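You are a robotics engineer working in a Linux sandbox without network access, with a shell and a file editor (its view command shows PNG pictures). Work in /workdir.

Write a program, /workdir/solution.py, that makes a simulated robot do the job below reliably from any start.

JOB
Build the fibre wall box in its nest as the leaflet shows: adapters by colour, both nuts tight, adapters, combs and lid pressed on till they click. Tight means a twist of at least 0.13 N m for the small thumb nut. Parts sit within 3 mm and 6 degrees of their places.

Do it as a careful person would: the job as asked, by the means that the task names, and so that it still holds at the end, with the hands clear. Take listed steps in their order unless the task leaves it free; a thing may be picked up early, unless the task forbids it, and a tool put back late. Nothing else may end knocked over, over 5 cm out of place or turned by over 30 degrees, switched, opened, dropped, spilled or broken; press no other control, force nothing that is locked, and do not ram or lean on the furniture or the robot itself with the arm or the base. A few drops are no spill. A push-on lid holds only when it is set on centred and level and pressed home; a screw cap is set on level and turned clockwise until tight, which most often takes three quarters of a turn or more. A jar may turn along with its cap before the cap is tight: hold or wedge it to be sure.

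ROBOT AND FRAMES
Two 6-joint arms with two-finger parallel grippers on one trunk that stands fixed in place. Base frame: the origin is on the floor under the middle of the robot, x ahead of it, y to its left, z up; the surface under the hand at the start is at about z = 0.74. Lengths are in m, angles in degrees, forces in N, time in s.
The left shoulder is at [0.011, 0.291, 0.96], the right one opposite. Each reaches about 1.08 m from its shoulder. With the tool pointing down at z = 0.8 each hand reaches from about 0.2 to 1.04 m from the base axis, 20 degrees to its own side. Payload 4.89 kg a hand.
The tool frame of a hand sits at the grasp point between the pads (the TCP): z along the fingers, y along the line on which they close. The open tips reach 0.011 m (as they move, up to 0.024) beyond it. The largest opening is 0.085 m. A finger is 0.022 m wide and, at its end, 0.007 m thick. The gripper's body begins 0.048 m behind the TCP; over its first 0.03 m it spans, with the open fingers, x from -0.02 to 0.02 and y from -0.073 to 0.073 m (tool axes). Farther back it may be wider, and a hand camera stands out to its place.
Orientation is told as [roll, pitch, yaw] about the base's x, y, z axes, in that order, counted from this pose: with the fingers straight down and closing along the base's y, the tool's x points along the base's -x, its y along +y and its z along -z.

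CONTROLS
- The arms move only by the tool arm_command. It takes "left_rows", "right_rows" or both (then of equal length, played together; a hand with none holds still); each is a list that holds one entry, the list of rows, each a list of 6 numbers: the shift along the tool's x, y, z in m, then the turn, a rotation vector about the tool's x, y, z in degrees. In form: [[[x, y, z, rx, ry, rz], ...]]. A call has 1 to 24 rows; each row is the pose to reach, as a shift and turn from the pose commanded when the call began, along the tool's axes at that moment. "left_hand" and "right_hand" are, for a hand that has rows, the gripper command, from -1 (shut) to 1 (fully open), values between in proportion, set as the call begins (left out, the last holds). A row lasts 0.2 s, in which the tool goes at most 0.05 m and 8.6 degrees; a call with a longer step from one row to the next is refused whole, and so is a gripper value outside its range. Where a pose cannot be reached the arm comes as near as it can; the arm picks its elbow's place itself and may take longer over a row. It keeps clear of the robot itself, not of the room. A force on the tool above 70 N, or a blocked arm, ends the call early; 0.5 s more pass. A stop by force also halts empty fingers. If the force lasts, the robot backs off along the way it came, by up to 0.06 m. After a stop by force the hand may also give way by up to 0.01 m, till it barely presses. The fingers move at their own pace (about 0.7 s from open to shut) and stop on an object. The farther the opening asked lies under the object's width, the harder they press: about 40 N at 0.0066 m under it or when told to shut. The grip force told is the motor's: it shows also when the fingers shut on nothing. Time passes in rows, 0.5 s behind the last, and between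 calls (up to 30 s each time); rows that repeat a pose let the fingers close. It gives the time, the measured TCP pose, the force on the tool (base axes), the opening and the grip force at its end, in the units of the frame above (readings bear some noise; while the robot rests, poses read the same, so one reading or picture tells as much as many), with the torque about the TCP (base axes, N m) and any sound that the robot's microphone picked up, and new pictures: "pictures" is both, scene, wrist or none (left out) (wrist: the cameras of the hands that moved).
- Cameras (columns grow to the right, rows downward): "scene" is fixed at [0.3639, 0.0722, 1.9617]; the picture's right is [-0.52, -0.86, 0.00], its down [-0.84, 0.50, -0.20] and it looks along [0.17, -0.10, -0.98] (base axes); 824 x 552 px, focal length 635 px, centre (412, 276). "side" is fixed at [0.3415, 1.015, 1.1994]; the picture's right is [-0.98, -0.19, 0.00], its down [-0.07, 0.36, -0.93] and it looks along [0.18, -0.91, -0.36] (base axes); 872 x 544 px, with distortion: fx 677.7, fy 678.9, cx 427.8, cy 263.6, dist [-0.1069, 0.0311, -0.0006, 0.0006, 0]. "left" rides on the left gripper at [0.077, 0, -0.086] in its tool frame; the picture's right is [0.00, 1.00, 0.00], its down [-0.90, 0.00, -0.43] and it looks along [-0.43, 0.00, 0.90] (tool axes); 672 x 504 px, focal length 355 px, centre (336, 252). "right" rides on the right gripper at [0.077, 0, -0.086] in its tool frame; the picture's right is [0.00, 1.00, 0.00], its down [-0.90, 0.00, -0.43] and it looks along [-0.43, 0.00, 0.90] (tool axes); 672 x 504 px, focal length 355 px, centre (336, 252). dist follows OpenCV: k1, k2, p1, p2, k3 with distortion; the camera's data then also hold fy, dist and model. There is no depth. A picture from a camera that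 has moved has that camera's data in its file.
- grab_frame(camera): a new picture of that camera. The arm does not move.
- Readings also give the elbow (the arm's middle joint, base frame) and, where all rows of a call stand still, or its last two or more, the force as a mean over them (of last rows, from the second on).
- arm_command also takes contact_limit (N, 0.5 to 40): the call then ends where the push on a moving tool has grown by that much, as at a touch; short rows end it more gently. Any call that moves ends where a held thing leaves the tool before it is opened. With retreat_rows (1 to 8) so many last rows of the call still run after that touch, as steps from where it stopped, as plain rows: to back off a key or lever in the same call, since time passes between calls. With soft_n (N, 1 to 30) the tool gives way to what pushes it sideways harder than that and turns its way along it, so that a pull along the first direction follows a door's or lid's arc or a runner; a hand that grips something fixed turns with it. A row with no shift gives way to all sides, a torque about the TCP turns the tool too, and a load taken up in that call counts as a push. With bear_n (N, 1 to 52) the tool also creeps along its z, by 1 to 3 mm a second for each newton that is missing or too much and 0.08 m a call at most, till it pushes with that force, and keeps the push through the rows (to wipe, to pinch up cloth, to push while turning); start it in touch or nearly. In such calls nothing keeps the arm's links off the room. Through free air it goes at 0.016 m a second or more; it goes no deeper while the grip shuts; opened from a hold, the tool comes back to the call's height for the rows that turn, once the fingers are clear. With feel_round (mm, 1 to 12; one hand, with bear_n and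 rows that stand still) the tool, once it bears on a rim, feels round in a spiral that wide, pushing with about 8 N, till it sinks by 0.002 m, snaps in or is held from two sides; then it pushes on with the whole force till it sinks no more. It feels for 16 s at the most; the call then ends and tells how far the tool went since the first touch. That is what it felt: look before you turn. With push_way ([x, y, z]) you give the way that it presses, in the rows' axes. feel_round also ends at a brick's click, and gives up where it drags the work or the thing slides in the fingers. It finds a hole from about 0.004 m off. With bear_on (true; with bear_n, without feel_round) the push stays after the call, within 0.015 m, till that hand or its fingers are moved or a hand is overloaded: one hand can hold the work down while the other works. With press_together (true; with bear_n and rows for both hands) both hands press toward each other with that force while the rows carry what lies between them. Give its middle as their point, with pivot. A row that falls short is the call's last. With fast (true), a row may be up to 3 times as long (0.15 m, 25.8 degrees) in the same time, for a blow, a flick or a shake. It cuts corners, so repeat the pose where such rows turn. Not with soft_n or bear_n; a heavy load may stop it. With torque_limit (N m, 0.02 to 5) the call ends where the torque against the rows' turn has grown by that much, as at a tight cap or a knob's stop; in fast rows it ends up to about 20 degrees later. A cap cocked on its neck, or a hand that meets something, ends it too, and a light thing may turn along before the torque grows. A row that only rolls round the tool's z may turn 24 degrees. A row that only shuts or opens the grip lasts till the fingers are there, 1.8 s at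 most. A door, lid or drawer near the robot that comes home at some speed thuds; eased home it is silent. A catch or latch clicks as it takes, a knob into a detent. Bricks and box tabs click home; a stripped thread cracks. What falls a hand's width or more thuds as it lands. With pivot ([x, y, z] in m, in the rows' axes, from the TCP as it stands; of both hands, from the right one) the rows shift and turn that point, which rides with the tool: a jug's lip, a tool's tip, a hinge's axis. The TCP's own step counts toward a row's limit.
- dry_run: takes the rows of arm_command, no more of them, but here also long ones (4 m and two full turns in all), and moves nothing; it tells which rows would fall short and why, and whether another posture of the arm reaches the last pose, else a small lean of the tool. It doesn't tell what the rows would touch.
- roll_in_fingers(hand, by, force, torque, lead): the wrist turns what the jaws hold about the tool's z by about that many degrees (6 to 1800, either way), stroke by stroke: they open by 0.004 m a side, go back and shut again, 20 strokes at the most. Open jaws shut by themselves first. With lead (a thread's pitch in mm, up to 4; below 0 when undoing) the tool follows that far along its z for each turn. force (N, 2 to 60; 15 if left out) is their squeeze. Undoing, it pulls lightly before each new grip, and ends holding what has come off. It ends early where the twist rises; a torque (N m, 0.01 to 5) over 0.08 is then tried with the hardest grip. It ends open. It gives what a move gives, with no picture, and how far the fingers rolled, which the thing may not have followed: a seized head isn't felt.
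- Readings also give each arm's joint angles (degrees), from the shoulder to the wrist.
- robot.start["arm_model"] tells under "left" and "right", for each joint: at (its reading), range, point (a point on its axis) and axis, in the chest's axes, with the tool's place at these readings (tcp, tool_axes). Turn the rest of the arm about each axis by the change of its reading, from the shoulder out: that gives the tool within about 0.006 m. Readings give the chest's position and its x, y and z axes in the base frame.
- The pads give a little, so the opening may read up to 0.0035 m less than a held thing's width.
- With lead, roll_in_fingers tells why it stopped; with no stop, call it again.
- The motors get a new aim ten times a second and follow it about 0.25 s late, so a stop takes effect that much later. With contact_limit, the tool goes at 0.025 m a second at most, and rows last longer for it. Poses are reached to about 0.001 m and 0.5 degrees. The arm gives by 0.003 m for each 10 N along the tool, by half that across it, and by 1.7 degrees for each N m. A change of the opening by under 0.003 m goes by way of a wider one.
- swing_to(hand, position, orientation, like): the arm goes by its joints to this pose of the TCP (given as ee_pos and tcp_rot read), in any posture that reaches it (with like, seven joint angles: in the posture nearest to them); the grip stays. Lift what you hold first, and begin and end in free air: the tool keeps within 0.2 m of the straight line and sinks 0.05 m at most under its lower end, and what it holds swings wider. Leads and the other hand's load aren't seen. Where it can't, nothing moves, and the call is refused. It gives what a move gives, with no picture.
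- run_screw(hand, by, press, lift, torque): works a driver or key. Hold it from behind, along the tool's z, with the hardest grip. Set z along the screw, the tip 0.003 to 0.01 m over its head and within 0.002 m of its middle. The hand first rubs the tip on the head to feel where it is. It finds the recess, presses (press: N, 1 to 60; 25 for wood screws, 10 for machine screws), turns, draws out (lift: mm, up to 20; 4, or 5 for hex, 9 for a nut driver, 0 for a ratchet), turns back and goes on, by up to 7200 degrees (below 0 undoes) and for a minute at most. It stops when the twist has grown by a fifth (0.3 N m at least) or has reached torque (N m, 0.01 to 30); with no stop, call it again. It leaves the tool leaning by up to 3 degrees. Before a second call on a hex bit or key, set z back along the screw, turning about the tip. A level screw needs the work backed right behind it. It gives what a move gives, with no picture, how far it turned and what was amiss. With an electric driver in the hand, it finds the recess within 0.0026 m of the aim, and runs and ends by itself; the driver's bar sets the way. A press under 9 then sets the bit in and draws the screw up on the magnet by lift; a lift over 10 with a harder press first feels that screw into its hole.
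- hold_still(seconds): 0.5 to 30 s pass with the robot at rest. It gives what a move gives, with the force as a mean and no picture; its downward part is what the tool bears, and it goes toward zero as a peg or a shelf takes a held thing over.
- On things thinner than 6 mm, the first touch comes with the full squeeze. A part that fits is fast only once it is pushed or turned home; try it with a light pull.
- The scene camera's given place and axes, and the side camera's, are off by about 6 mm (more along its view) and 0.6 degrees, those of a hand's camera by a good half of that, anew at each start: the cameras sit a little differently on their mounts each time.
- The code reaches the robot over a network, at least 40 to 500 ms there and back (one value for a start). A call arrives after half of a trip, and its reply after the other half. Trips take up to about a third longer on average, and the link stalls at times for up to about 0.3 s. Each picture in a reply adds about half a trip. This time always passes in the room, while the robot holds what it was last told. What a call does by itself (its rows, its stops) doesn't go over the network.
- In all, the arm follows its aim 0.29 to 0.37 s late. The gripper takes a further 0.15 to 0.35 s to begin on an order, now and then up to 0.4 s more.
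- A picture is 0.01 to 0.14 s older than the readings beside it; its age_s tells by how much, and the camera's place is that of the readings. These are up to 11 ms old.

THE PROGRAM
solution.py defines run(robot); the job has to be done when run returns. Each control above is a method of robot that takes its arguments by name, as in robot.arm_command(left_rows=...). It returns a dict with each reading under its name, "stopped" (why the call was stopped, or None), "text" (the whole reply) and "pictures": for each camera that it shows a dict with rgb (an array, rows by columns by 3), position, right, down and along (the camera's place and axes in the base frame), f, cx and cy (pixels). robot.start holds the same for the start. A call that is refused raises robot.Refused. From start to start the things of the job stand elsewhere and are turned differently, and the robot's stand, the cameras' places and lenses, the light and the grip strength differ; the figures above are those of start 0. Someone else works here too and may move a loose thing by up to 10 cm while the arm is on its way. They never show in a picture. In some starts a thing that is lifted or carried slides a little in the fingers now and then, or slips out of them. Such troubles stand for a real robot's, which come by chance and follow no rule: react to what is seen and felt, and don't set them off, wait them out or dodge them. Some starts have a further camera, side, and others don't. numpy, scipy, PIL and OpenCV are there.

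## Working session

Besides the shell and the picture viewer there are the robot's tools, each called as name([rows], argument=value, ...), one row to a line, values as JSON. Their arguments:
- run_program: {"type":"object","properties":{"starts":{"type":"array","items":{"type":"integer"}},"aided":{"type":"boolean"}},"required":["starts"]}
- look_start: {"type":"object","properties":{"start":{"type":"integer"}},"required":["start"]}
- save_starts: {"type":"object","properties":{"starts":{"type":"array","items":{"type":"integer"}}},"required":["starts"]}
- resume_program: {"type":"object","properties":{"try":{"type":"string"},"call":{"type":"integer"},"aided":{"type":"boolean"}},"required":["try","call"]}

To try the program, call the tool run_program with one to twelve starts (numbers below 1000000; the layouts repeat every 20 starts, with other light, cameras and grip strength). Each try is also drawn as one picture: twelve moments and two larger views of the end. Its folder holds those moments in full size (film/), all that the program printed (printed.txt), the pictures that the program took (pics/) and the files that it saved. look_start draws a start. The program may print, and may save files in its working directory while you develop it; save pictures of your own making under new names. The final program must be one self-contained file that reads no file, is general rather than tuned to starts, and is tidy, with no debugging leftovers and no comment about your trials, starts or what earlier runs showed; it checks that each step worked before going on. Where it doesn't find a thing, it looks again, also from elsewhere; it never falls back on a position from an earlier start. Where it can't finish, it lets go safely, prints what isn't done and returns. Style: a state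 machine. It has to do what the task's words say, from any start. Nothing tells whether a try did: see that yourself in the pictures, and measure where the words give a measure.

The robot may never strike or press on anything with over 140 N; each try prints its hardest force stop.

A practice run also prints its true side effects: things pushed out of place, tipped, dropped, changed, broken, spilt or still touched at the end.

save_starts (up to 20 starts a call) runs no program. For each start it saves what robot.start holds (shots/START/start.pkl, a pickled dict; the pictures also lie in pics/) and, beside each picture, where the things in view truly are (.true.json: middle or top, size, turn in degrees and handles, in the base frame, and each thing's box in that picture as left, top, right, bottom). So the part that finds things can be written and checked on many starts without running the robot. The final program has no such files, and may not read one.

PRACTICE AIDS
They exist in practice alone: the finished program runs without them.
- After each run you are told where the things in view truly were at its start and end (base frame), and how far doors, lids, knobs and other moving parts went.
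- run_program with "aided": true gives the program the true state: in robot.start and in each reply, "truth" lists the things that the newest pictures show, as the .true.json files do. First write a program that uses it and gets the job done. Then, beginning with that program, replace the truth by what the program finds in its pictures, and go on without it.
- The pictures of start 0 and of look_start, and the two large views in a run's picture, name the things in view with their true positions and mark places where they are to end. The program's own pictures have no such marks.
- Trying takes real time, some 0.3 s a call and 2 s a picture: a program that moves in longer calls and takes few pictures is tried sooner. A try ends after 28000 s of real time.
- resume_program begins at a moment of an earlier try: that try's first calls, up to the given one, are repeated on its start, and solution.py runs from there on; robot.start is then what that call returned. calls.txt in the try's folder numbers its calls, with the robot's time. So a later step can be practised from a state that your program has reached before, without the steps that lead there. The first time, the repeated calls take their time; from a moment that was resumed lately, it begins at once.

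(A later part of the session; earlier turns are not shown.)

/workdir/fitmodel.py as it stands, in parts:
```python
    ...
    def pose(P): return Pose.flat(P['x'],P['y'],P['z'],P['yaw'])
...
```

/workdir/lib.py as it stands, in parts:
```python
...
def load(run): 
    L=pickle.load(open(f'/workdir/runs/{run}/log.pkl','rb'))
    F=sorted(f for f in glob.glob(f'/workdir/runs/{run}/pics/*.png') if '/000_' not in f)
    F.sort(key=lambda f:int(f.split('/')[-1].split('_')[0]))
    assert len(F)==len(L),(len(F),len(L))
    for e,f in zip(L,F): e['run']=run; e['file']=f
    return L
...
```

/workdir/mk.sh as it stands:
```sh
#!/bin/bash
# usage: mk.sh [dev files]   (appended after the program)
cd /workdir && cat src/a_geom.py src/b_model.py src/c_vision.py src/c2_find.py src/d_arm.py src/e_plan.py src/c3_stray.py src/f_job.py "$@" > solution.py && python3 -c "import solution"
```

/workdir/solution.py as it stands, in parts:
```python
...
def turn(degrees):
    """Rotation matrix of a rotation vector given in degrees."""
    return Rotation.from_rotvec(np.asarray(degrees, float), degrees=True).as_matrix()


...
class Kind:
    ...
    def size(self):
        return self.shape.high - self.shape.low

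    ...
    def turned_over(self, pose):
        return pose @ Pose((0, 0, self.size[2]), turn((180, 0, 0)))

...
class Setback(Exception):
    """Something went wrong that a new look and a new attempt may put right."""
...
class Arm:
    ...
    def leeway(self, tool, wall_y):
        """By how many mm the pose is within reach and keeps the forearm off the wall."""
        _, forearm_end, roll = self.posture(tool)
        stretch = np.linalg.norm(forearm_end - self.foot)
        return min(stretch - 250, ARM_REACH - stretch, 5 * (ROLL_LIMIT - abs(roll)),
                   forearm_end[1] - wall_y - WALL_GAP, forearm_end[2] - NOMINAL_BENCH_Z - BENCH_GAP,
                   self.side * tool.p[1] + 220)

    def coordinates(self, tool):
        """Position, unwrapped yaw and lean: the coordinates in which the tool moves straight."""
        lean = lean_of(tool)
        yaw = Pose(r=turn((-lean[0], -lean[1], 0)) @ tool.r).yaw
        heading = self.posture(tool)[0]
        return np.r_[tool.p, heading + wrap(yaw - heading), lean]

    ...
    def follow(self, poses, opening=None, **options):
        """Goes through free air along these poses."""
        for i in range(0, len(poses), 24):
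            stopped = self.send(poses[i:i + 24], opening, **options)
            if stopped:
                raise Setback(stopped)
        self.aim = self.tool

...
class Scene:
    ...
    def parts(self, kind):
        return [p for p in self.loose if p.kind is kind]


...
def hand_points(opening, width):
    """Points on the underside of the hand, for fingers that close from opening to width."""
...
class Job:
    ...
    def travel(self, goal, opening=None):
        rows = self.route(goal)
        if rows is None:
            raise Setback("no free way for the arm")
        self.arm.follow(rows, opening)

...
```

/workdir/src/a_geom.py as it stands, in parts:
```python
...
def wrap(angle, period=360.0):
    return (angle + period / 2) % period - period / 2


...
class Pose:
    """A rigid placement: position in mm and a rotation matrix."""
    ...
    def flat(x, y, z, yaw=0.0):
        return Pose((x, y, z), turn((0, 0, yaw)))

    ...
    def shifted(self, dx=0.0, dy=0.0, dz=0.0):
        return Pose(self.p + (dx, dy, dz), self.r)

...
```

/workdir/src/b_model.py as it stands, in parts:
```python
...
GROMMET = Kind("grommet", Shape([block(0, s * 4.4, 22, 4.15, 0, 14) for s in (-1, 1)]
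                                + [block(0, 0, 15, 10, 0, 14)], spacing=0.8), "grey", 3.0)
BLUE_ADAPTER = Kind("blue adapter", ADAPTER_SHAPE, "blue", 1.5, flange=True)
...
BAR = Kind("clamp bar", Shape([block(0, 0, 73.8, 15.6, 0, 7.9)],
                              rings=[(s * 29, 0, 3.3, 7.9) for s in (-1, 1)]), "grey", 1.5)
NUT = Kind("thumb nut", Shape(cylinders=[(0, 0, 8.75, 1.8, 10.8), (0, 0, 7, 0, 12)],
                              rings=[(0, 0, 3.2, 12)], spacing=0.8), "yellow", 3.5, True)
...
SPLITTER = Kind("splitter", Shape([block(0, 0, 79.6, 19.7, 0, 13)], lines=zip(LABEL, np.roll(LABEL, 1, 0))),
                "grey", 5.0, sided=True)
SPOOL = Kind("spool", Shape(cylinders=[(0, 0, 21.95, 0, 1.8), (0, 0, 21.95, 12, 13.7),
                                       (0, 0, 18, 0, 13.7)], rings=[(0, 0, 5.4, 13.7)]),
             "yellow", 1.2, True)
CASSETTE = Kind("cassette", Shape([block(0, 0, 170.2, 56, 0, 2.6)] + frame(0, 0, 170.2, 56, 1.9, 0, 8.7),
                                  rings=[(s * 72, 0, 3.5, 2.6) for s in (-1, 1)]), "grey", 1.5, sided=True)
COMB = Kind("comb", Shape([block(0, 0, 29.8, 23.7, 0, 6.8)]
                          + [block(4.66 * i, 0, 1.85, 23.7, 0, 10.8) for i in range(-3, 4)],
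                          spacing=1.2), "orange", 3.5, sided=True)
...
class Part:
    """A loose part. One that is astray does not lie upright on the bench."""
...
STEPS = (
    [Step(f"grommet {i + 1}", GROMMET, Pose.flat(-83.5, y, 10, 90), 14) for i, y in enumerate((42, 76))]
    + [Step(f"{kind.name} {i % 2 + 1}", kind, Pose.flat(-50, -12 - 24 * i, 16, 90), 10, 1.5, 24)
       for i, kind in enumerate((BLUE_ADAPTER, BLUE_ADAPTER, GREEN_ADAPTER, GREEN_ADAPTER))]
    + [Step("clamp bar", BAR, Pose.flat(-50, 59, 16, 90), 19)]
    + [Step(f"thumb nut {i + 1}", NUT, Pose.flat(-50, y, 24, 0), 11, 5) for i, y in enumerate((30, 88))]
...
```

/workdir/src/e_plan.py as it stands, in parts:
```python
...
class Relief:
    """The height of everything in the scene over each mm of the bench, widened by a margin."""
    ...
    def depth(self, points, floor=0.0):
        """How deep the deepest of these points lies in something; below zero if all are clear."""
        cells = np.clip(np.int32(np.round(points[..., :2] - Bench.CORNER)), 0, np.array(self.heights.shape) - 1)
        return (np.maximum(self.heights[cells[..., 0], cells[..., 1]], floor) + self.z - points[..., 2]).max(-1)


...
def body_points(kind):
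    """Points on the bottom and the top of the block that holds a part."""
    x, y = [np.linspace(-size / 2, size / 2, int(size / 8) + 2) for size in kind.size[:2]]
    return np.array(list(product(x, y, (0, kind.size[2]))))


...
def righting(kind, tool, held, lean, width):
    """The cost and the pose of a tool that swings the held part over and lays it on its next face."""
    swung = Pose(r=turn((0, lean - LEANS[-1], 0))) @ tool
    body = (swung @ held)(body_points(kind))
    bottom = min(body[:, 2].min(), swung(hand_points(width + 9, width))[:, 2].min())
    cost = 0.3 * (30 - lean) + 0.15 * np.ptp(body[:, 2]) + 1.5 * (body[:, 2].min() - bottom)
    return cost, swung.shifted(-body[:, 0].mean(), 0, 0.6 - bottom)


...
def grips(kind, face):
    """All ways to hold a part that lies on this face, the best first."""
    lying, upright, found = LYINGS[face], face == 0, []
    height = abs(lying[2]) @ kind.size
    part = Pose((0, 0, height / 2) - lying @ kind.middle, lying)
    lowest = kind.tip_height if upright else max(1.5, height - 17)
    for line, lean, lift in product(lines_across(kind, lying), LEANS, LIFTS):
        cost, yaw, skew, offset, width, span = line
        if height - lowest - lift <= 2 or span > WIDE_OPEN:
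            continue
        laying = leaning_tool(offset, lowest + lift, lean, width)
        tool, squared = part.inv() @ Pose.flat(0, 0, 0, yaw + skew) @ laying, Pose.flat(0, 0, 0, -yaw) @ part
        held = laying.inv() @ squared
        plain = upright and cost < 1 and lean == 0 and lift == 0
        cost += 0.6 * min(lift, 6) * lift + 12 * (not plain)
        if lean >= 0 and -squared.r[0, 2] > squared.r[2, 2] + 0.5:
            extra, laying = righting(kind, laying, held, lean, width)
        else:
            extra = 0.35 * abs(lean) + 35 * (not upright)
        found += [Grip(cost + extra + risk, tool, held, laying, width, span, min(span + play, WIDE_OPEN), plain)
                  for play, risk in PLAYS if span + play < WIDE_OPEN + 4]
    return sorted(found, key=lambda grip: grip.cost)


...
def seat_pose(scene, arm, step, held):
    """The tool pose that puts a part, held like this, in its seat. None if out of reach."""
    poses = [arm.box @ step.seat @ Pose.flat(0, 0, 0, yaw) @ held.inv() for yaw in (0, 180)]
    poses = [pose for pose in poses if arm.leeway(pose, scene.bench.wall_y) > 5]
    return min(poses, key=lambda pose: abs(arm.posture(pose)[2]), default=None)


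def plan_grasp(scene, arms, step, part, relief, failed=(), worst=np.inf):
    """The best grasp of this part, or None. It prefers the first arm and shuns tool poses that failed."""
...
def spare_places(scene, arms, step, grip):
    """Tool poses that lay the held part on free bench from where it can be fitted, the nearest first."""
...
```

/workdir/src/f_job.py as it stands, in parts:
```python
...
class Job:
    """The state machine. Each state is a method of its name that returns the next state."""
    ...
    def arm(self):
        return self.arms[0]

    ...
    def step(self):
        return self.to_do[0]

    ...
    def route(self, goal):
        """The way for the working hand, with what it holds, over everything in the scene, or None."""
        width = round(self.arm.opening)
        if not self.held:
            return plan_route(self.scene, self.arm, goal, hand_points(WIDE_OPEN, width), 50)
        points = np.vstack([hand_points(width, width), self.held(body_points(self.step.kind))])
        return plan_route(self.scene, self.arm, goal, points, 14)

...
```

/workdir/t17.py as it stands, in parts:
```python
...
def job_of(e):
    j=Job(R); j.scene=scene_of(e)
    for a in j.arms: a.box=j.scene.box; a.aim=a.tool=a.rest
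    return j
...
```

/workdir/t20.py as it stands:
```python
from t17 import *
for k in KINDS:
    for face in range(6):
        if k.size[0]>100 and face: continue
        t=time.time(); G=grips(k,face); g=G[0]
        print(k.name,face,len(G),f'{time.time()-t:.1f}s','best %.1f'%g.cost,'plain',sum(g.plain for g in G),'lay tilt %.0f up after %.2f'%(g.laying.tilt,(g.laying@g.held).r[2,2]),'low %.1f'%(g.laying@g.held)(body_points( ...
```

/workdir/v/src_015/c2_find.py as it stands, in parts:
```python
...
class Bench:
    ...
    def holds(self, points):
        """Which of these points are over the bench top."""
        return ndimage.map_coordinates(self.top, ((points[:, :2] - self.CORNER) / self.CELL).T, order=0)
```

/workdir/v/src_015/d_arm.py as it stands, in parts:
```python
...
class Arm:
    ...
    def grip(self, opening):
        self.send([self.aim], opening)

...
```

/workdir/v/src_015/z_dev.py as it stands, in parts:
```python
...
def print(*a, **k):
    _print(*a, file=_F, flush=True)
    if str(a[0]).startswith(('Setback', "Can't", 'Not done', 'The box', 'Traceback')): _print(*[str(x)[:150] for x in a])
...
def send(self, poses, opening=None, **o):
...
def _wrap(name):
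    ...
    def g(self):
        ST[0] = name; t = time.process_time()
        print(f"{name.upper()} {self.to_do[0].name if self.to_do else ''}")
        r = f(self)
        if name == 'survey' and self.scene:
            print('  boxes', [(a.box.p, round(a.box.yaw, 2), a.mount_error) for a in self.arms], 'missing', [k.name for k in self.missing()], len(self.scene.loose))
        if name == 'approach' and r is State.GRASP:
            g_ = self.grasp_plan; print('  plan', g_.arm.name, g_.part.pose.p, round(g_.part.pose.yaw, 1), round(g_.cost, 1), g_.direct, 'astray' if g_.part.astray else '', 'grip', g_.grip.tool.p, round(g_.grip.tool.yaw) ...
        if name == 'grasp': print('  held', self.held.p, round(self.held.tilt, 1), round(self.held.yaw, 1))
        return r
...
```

```bash
cd /workdir && sed -i 's/cost = 0.3 \* (30 - lean) + 0.15 \* np.ptp(body\[:, 2\]) + 1.5/cost = 0.4 * (30 - lean) + 0.4 * np.ptp(body[:, 2]) + 1.5/; s/35 \* (not upright)/45 * (not upright)/' src/e_plan.py && python3 t20.py | grep -E " 1 [0-9]+ " ; nproc; cat > t21.py <<'E'
# Monte Carlo of the mover: shift a part by 30..100 mm, plan approach, grasp, and spare place
from t17 import *
runs=[os.path.basename(d) for d in sorted(glob.glob('runs/01[23]*'))]
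def job_for(run):
    L=load(run); e=next(e for e in L if e['tag'].startswith('approach'))
    return job_of(dict(e,fit=[]))
def attempt(j,part):
    k=part.kind; step=next(s for s in STEPS if s.kind is k); Job.step=property(lambda self:step)
    for a in j.arms: a.aim=a.tool=a.rest; a.opening=85
    j.held=None
    g=plan_grasp(j.scene,j.arms,step,part,Relief(j.scene,1,part))
    if not g: return 'NOGRASP',None
    j.arms.sort(key=lambda a:a is not g.arm)
    if not j.route(g.tool.shifted(dz=k.viewing_height)): return 'NOROUTE',g
    j.scene.loose.remove(part)
    try:
        j.arm.aim=j.arm.tool=g.tool; j.arm.opening=g.grip.width; j.held=g.grip.held
        if g.direct:
            return ('direct' if j.route(seat_pose(j.scene,j.arm,step,j.held).shifted(dz=step.entry+10)) else 'NOCARRY'),g
        for p in spare_places(j.scene,j.arms,step,g.grip):
            if j.route(p.shifted(dz=25)): return 'aside',g
        return 'NOPLACE',g
    finally: j.scene.loose.append(part)
if __name__=='__main__':
    rng=np.random.default_rng(int(sys.argv[1])); from collections import Counter; C=Counter()
    for run in runs[int(sys.argv[1])%4::4]:
        j=job_for(run); sc=j.scene; allp=list(sc.loose)
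        for it in range(int(sys.argv[2])):
            part=allp[rng.integers(len(allp))]; k=part.kind; old=part.pose
            first=next(i for i,s in enumerate(STEPS) if s.kind is k); sc.fitted=list(STEPS[:first])
            sc.loose=[p for p in allp if any(s.kind is p.kind for s in STEPS[first:])]
            rel=Relief(sc,8,part)
            for _ in range(50):
                a=rng.uniform(0,2*np.pi); d=rng.uniform(40,100); pose=Pose.flat(*(old.p+(d*np.cos(a),d*np.sin(a),0)),old.yaw+rng.uniform(-25,25)); pts=pose(body_points(k))
                if rel.depth(pts)<0.1 and sc.bench.holds(np.vstack([pts+(x,y,0) for x in(-12,12) for y in(-12,12)])).all(): break
            else: continue
            part.pose=pose; t=time.time(); r,g=attempt(j,part); C[r]+=1
            if r.isupper() or g.grip.span>g.grip.width or g.tool.tilt>31:
                print(run[-2:],k.name,r,pose.p[:2],'yaw %.0f'%wrap(pose.yaw,180),'wallgap %.0f'%(pts[:,1].min()-sc.bench.wall_y),'r %.0f'%min(np.hypot(*(pose.p-a.foot)[:2]) for a in j.arms),g and (g.arm.name,round(g.cost),'tilt',round(g.tool.tilt),'w',round(g.grip.width),round(g.grip.span)),'%.0fs'%(time.time()-t),flush=True)
            part.pose=old
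    print(C)
E
export OMP_NUM_THREADS=1; for i in 0 1 2 3; do timeout 550 python3 t21.py $i 40 > v/mc$i.txt 2>&1 & done; wait; cat v/mc?.txt
```

```text
grommet 1 8448 0.6s best 26.8 plain 0 lay tilt 60 up after -0.00 low 1.1 w 13.0 mid [ 0.  0. 12.]
blue adapter 1 5472 0.3s best 26.9 plain 0 lay tilt 60 up after -0.00 low 1.2 w 27.4 mid [-0.  0. 12.]
green adapter 1 5472 0.4s best 26.9 plain 0 lay tilt 60 up after -0.00 low 1.2 w 27.4 mid [-0.  0. 12.]
clamp bar 1 3840 0.2s best 40.9 plain 0 lay tilt 60 up after -0.14 low 6.4 w 73.8 mid [ 0.  0. 15.]
thumb nut 1 3456 0.2s best 30.1 plain 0 lay tilt 60 up after -0.00 low 8.0 w 17.5 mid [ 0.  0. 17.]
splitter 1 7200 0.5s best 40.8 plain 0 lay tilt 60 up after -0.00 low 2.7 w 79.6 mid [-0.  0. 13.]
spool 1 4608 0.3s best 29.6 plain 0 lay tilt 60 up after -0.00 low 0.6 w 43.9 mid [-0.  0. 23.]
comb 1 6336 0.5s best 25.8 plain 0 lay tilt 60 up after -0.00 low 1.8 w 23.7 mid [-0.  0. 17.]
2
Counter({'direct': 187, 'aside': 12})
22 cassette cover aside [966. -38.] yaw -86 wallgap 455 r 983 ('right', 49, 'tilt', 40, 'w', 56, 64) 10s
22 grommet aside [ 976. -524.] yaw 34 wallgap 45 r 922 ('right', 39, 'tilt', 50, 'w', 22, 22) 3s
22 cassette cover aside [950.  98.] yaw 88 wallgap 592 r 946 ('left', 29, 'tilt', 40, 'w', 56, 56) 4s
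22 cassette cover aside [968. -74.] yaw -89 wallgap 420 r 971 ('right', 48, 'tilt', 30, 'w', 56, 64) 9s
Counter({'direct': 180, 'aside': 33})
25 cassette cover aside [968.   9.] yaw -81 wallgap 544 r 997 ('left', 35, 'tilt', 50, 'w', 56, 56) 8s
29 cassette cover aside [979. -84.] yaw -87 wallgap 457 r 979 ('right', 50, 'tilt', 40, 'w', 56, 64) 8s
29 splitter aside [ 749. -547.] yaw 50 wallgap 44 r 701 ('right', 28, 'tilt', 40, 'w', 20, 20) 2s
33 spool aside [1052. -228.] yaw -14 wallgap 322 r 1010 ('right', 28, 'tilt', 40, 'w', 44, 44) 2s
33 splitter aside [ 681. -437.] yaw 20 wallgap 116 r 622 ('right', 32, 'tilt', 50, 'w', 20, 20) 3s
33 spool aside [1080. -274.] yaw 24 wallgap 273 r 1031 ('right', 28, 'tilt', 40, 'w', 44, 44) 3s
42 grommet aside [ 917. -514.] yaw -1 wallgap 59 r 863 ('right', 32, 'tilt', 40, 'w', 22, 22) 1s
42 splitter aside [ 783. -535.] yaw -2 wallgap 33 r 732 ('right', 42, 'tilt', 40, 'w', 80, 80) 1s
42 cassette cover aside [952. -49.] yaw -82 wallgap 443 r 966 ('left', 34, 'tilt', 40, 'w', 56, 56) 2s
Counter({'direct': 187, 'aside': 53})
43 grommet aside [ 845. -524.] yaw 37 wallgap 40 r 792 ('right', 43, 'tilt', 50, 'w', 22, 22) 3s
43 grommet aside [ 759. -513.] yaw 47 wallgap 50 r 705 ('right', 32, 'tilt', 50, 'w', 13, 13) 2s
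58 cassette cover aside [962. -66.] yaw 87 wallgap 476 r 969 ('right', 34, 'tilt', 40, 'w', 56, 56) 3s
58 cassette cover aside [960.  24.] yaw 77 wallgap 563 r 983 ('right', 33, 'tilt', 40, 'w', 56, 56) 2s
Counter({'direct': 171, 'aside': 30})
```

```bash
cd /workdir && cat > t22.py <<'E'
from t21 import *
from collections import Counter
rng=np.random.default_rng(int(sys.argv[1])); C=Counter()
for run in runs[int(sys.argv[1])%2::6]:
    j=job_for(run); sc=j.scene; allp=list(sc.loose)
    for it in range(int(sys.argv[2])):
        k=[GROMMET,BLUE_ADAPTER,BAR,NUT,SPLITTER,SPOOL,COMB,CASSETTE][it%8]
        first=next(i for i,s in enumerate(STEPS) if s.kind is k); sc.fitted=list(STEPS[:first])
        sc.loose=[p for p in allp if any(s.kind is p.kind for s in STEPS[first:])]; rel=Relief(sc,8)
        for _ in range(50):
            gap=rng.uniform(12,60); pose=Pose.flat(rng.uniform(450,900),0,sc.box.p[2],rng.uniform(0,180)); pose.p[1]+=sc.bench.wall_y+gap-pose(body_points(k))[:,1].min()
            if rel.depth(pose(body_points(k)))<0.1: break
        else: continue
        part=Part(k,pose); sc.loose.append(part); t=time.time(); r,g=attempt(j,part); C[r]+=1
        if r.isupper(): print(run[-2:],k.name,r,pose.p[:2],'yaw %.0f'%wrap(pose.yaw,180),'gap %.0f'%gap,g and (g.arm.name,round(g.cost),'tilt',round(g.tool.tilt),'w',round(g.grip.width),round(g.grip.span)),'%.0fs'%(time.time()-t),flush=True)
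print(C)
E
export OMP_NUM_THREADS=1; for i in 0 1; do timeout 550 python3 t22.py $i 24 > v/mc$i.txt 2>&1 & done; wait; cat v/mc[01].txt
```

```text
21 cassette NOGRASP [ 733. -564.] yaw -13 gap 17 None 1s
29 cassette NOPLACE [ 888. -554.] yaw -20 gap 19 ('right', 56, 'tilt', 40, 'w', 56, 77) 40s
29 cassette NOGRASP [ 644. -563.] yaw -6 gap 29 None 1s
35 cassette NOGRASP [ 453. -464.] yaw -41 gap 39 None 3s
35 cassette NOGRASP [ 482. -505.] yaw -24 gap 16 None 2s
42 cassette NOGRASP [ 861. -492.] yaw 12 gap 43 None 4s
42 cassette NOGRASP [ 816. -514.] yaw -1 gap 38 None 1s
Counter({'aside': 89, 'NOGRASP': 6, 'NOPLACE': 1})
22 thumb nut NOGRASP [ 789. -557.] yaw -83 gap 13 None 0s
22 cassette NOGRASP [ 753. -518.] yaw -15 gap 13 None 1s
36 cassette NOGRASP [ 521. -496.] yaw -9 gap 39 None 3s
43 cassette NOGRASP [ 480. -526.] yaw -6 gap 13 None 0s
Counter({'aside': 92, 'NOGRASP': 4})
```

```bash
cd /workdir && cat > ex/mix.py <<'E'


# dev: forced odd grips, forced turning over, forced drops
FATE = {}
def fate(job):
    if not FATE:
        b = job.arm.box.p; rng = FATE['rng'] = np.random.default_rng(int(abs(b[0] * 1000 + b[1] * 77777)))
        names = [s.name for s in STEPS]
        FATE[rng.choice([n for n in names if 'adapter' in n or 'nut' in n][2:])] = 'flip'
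        rest = list(rng.permutation([n for n in names if n not in FATE]))
        for n in rest[:2]: FATE[n] = 'odd'
        for n in rest[2:5]: FATE[n] = 'drop'
        print('FATE', {str(k): v for k, v in FATE.items() if k != 'rng'})
    return FATE.get(job.step.name)
_choose = Job.choose; _grips = grips
def choose(self, parts):
    global grips
    f = fate(self); fine = len(parts) == 1 and ST[0] == 'approach' and FATE.get('looked') == self.step.name
    FATE['looked'] = self.step.name
    if f == 'flip' and fine:
        FATE[self.step.name] = None; print('FORCED flip', self.step.name)
        parts[0].pose = parts[0].kind.turned_over(parts[0].pose); parts[0].astray = True
    if f == 'odd':
        if 'odd' not in FATE: FATE['odd'] = (FATE['rng'].choice([38, 48, 58]), FATE['rng'].choice([0, 3, 6]) * (not self.step.kind.round and not self.step.kind.knob))
        tilt, skew = FATE['odd']
        grips = lambda k, face: [g for g in _grips(k, face) if g.tool.tilt > tilt and g.span >= g.width + skew]
        try:
            if any(plan_grasp(self.scene, self.arms, self.step, p, Relief(self.scene, 1, p)) for p in parts):
                print('FORCED odd', self.step.name, tilt, skew); return _choose(self, parts)
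        finally:
            grips = _grips
            if fine: FATE[self.step.name] = None; del FATE['odd']
    return _choose(self, parts)
Job.choose = choose
_carry = Job.carry
def carry(self):
    arm, step = self.arm, self.step
    if fate(self) != 'drop': return _carry(self)
    FATE[step.name] = None; rng = FATE['rng']
    seat = seat_pose(self.scene, arm, step, self.held); width = round(arm.opening)
    rows = self.route(seat.shifted(dz=step.entry + 10))
    i = int(rng.integers(3, max(4, len(rows) - 1)))
    if step.kind.size[0] < 100 and step.kind is not SPOOL and rng.random() < 0.35:
        at = rows[i]; c = arm.coordinates(at)
        goal = Pose(at.p, at.r @ turn((0, 55 * np.sign((at.r @ turn((0, 55, 0)))[2, 0]), 0))); goal.p[2] = max(goal.p[2], arm.box.p[2] + 62)
        if arm.leeway(goal, self.scene.bench.wall_y) > 5 and Relief(self.scene, 10).depth(goal(hand_points(width + 12, width))) < -5 and self.route(goal):
            print('FORCED tip', step.name); self.travel(goal); arm.grip(width + 12); arm.grip(0)
            raise Setback('forced tip')
    print('FORCED drop', step.name)
    arm.follow(rows[:i]); arm.send(rows[i:i + 5], opening=width + 12); arm.grip(0)
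    raise Setback('forced drop')
Job.carry = carry
ATTEMPTS_PER_STEP = 25
E
sed -i "s/'w', g_.grip.width, g_.grip.opening,/'w %.1f %.1f %.1f' % (g_.grip.width, g_.grip.span, g_.grip.opening),/" src/z_dev.py; ./mk.sh src/z_dev.py ex/mix.py
```

```text
(no output)
```

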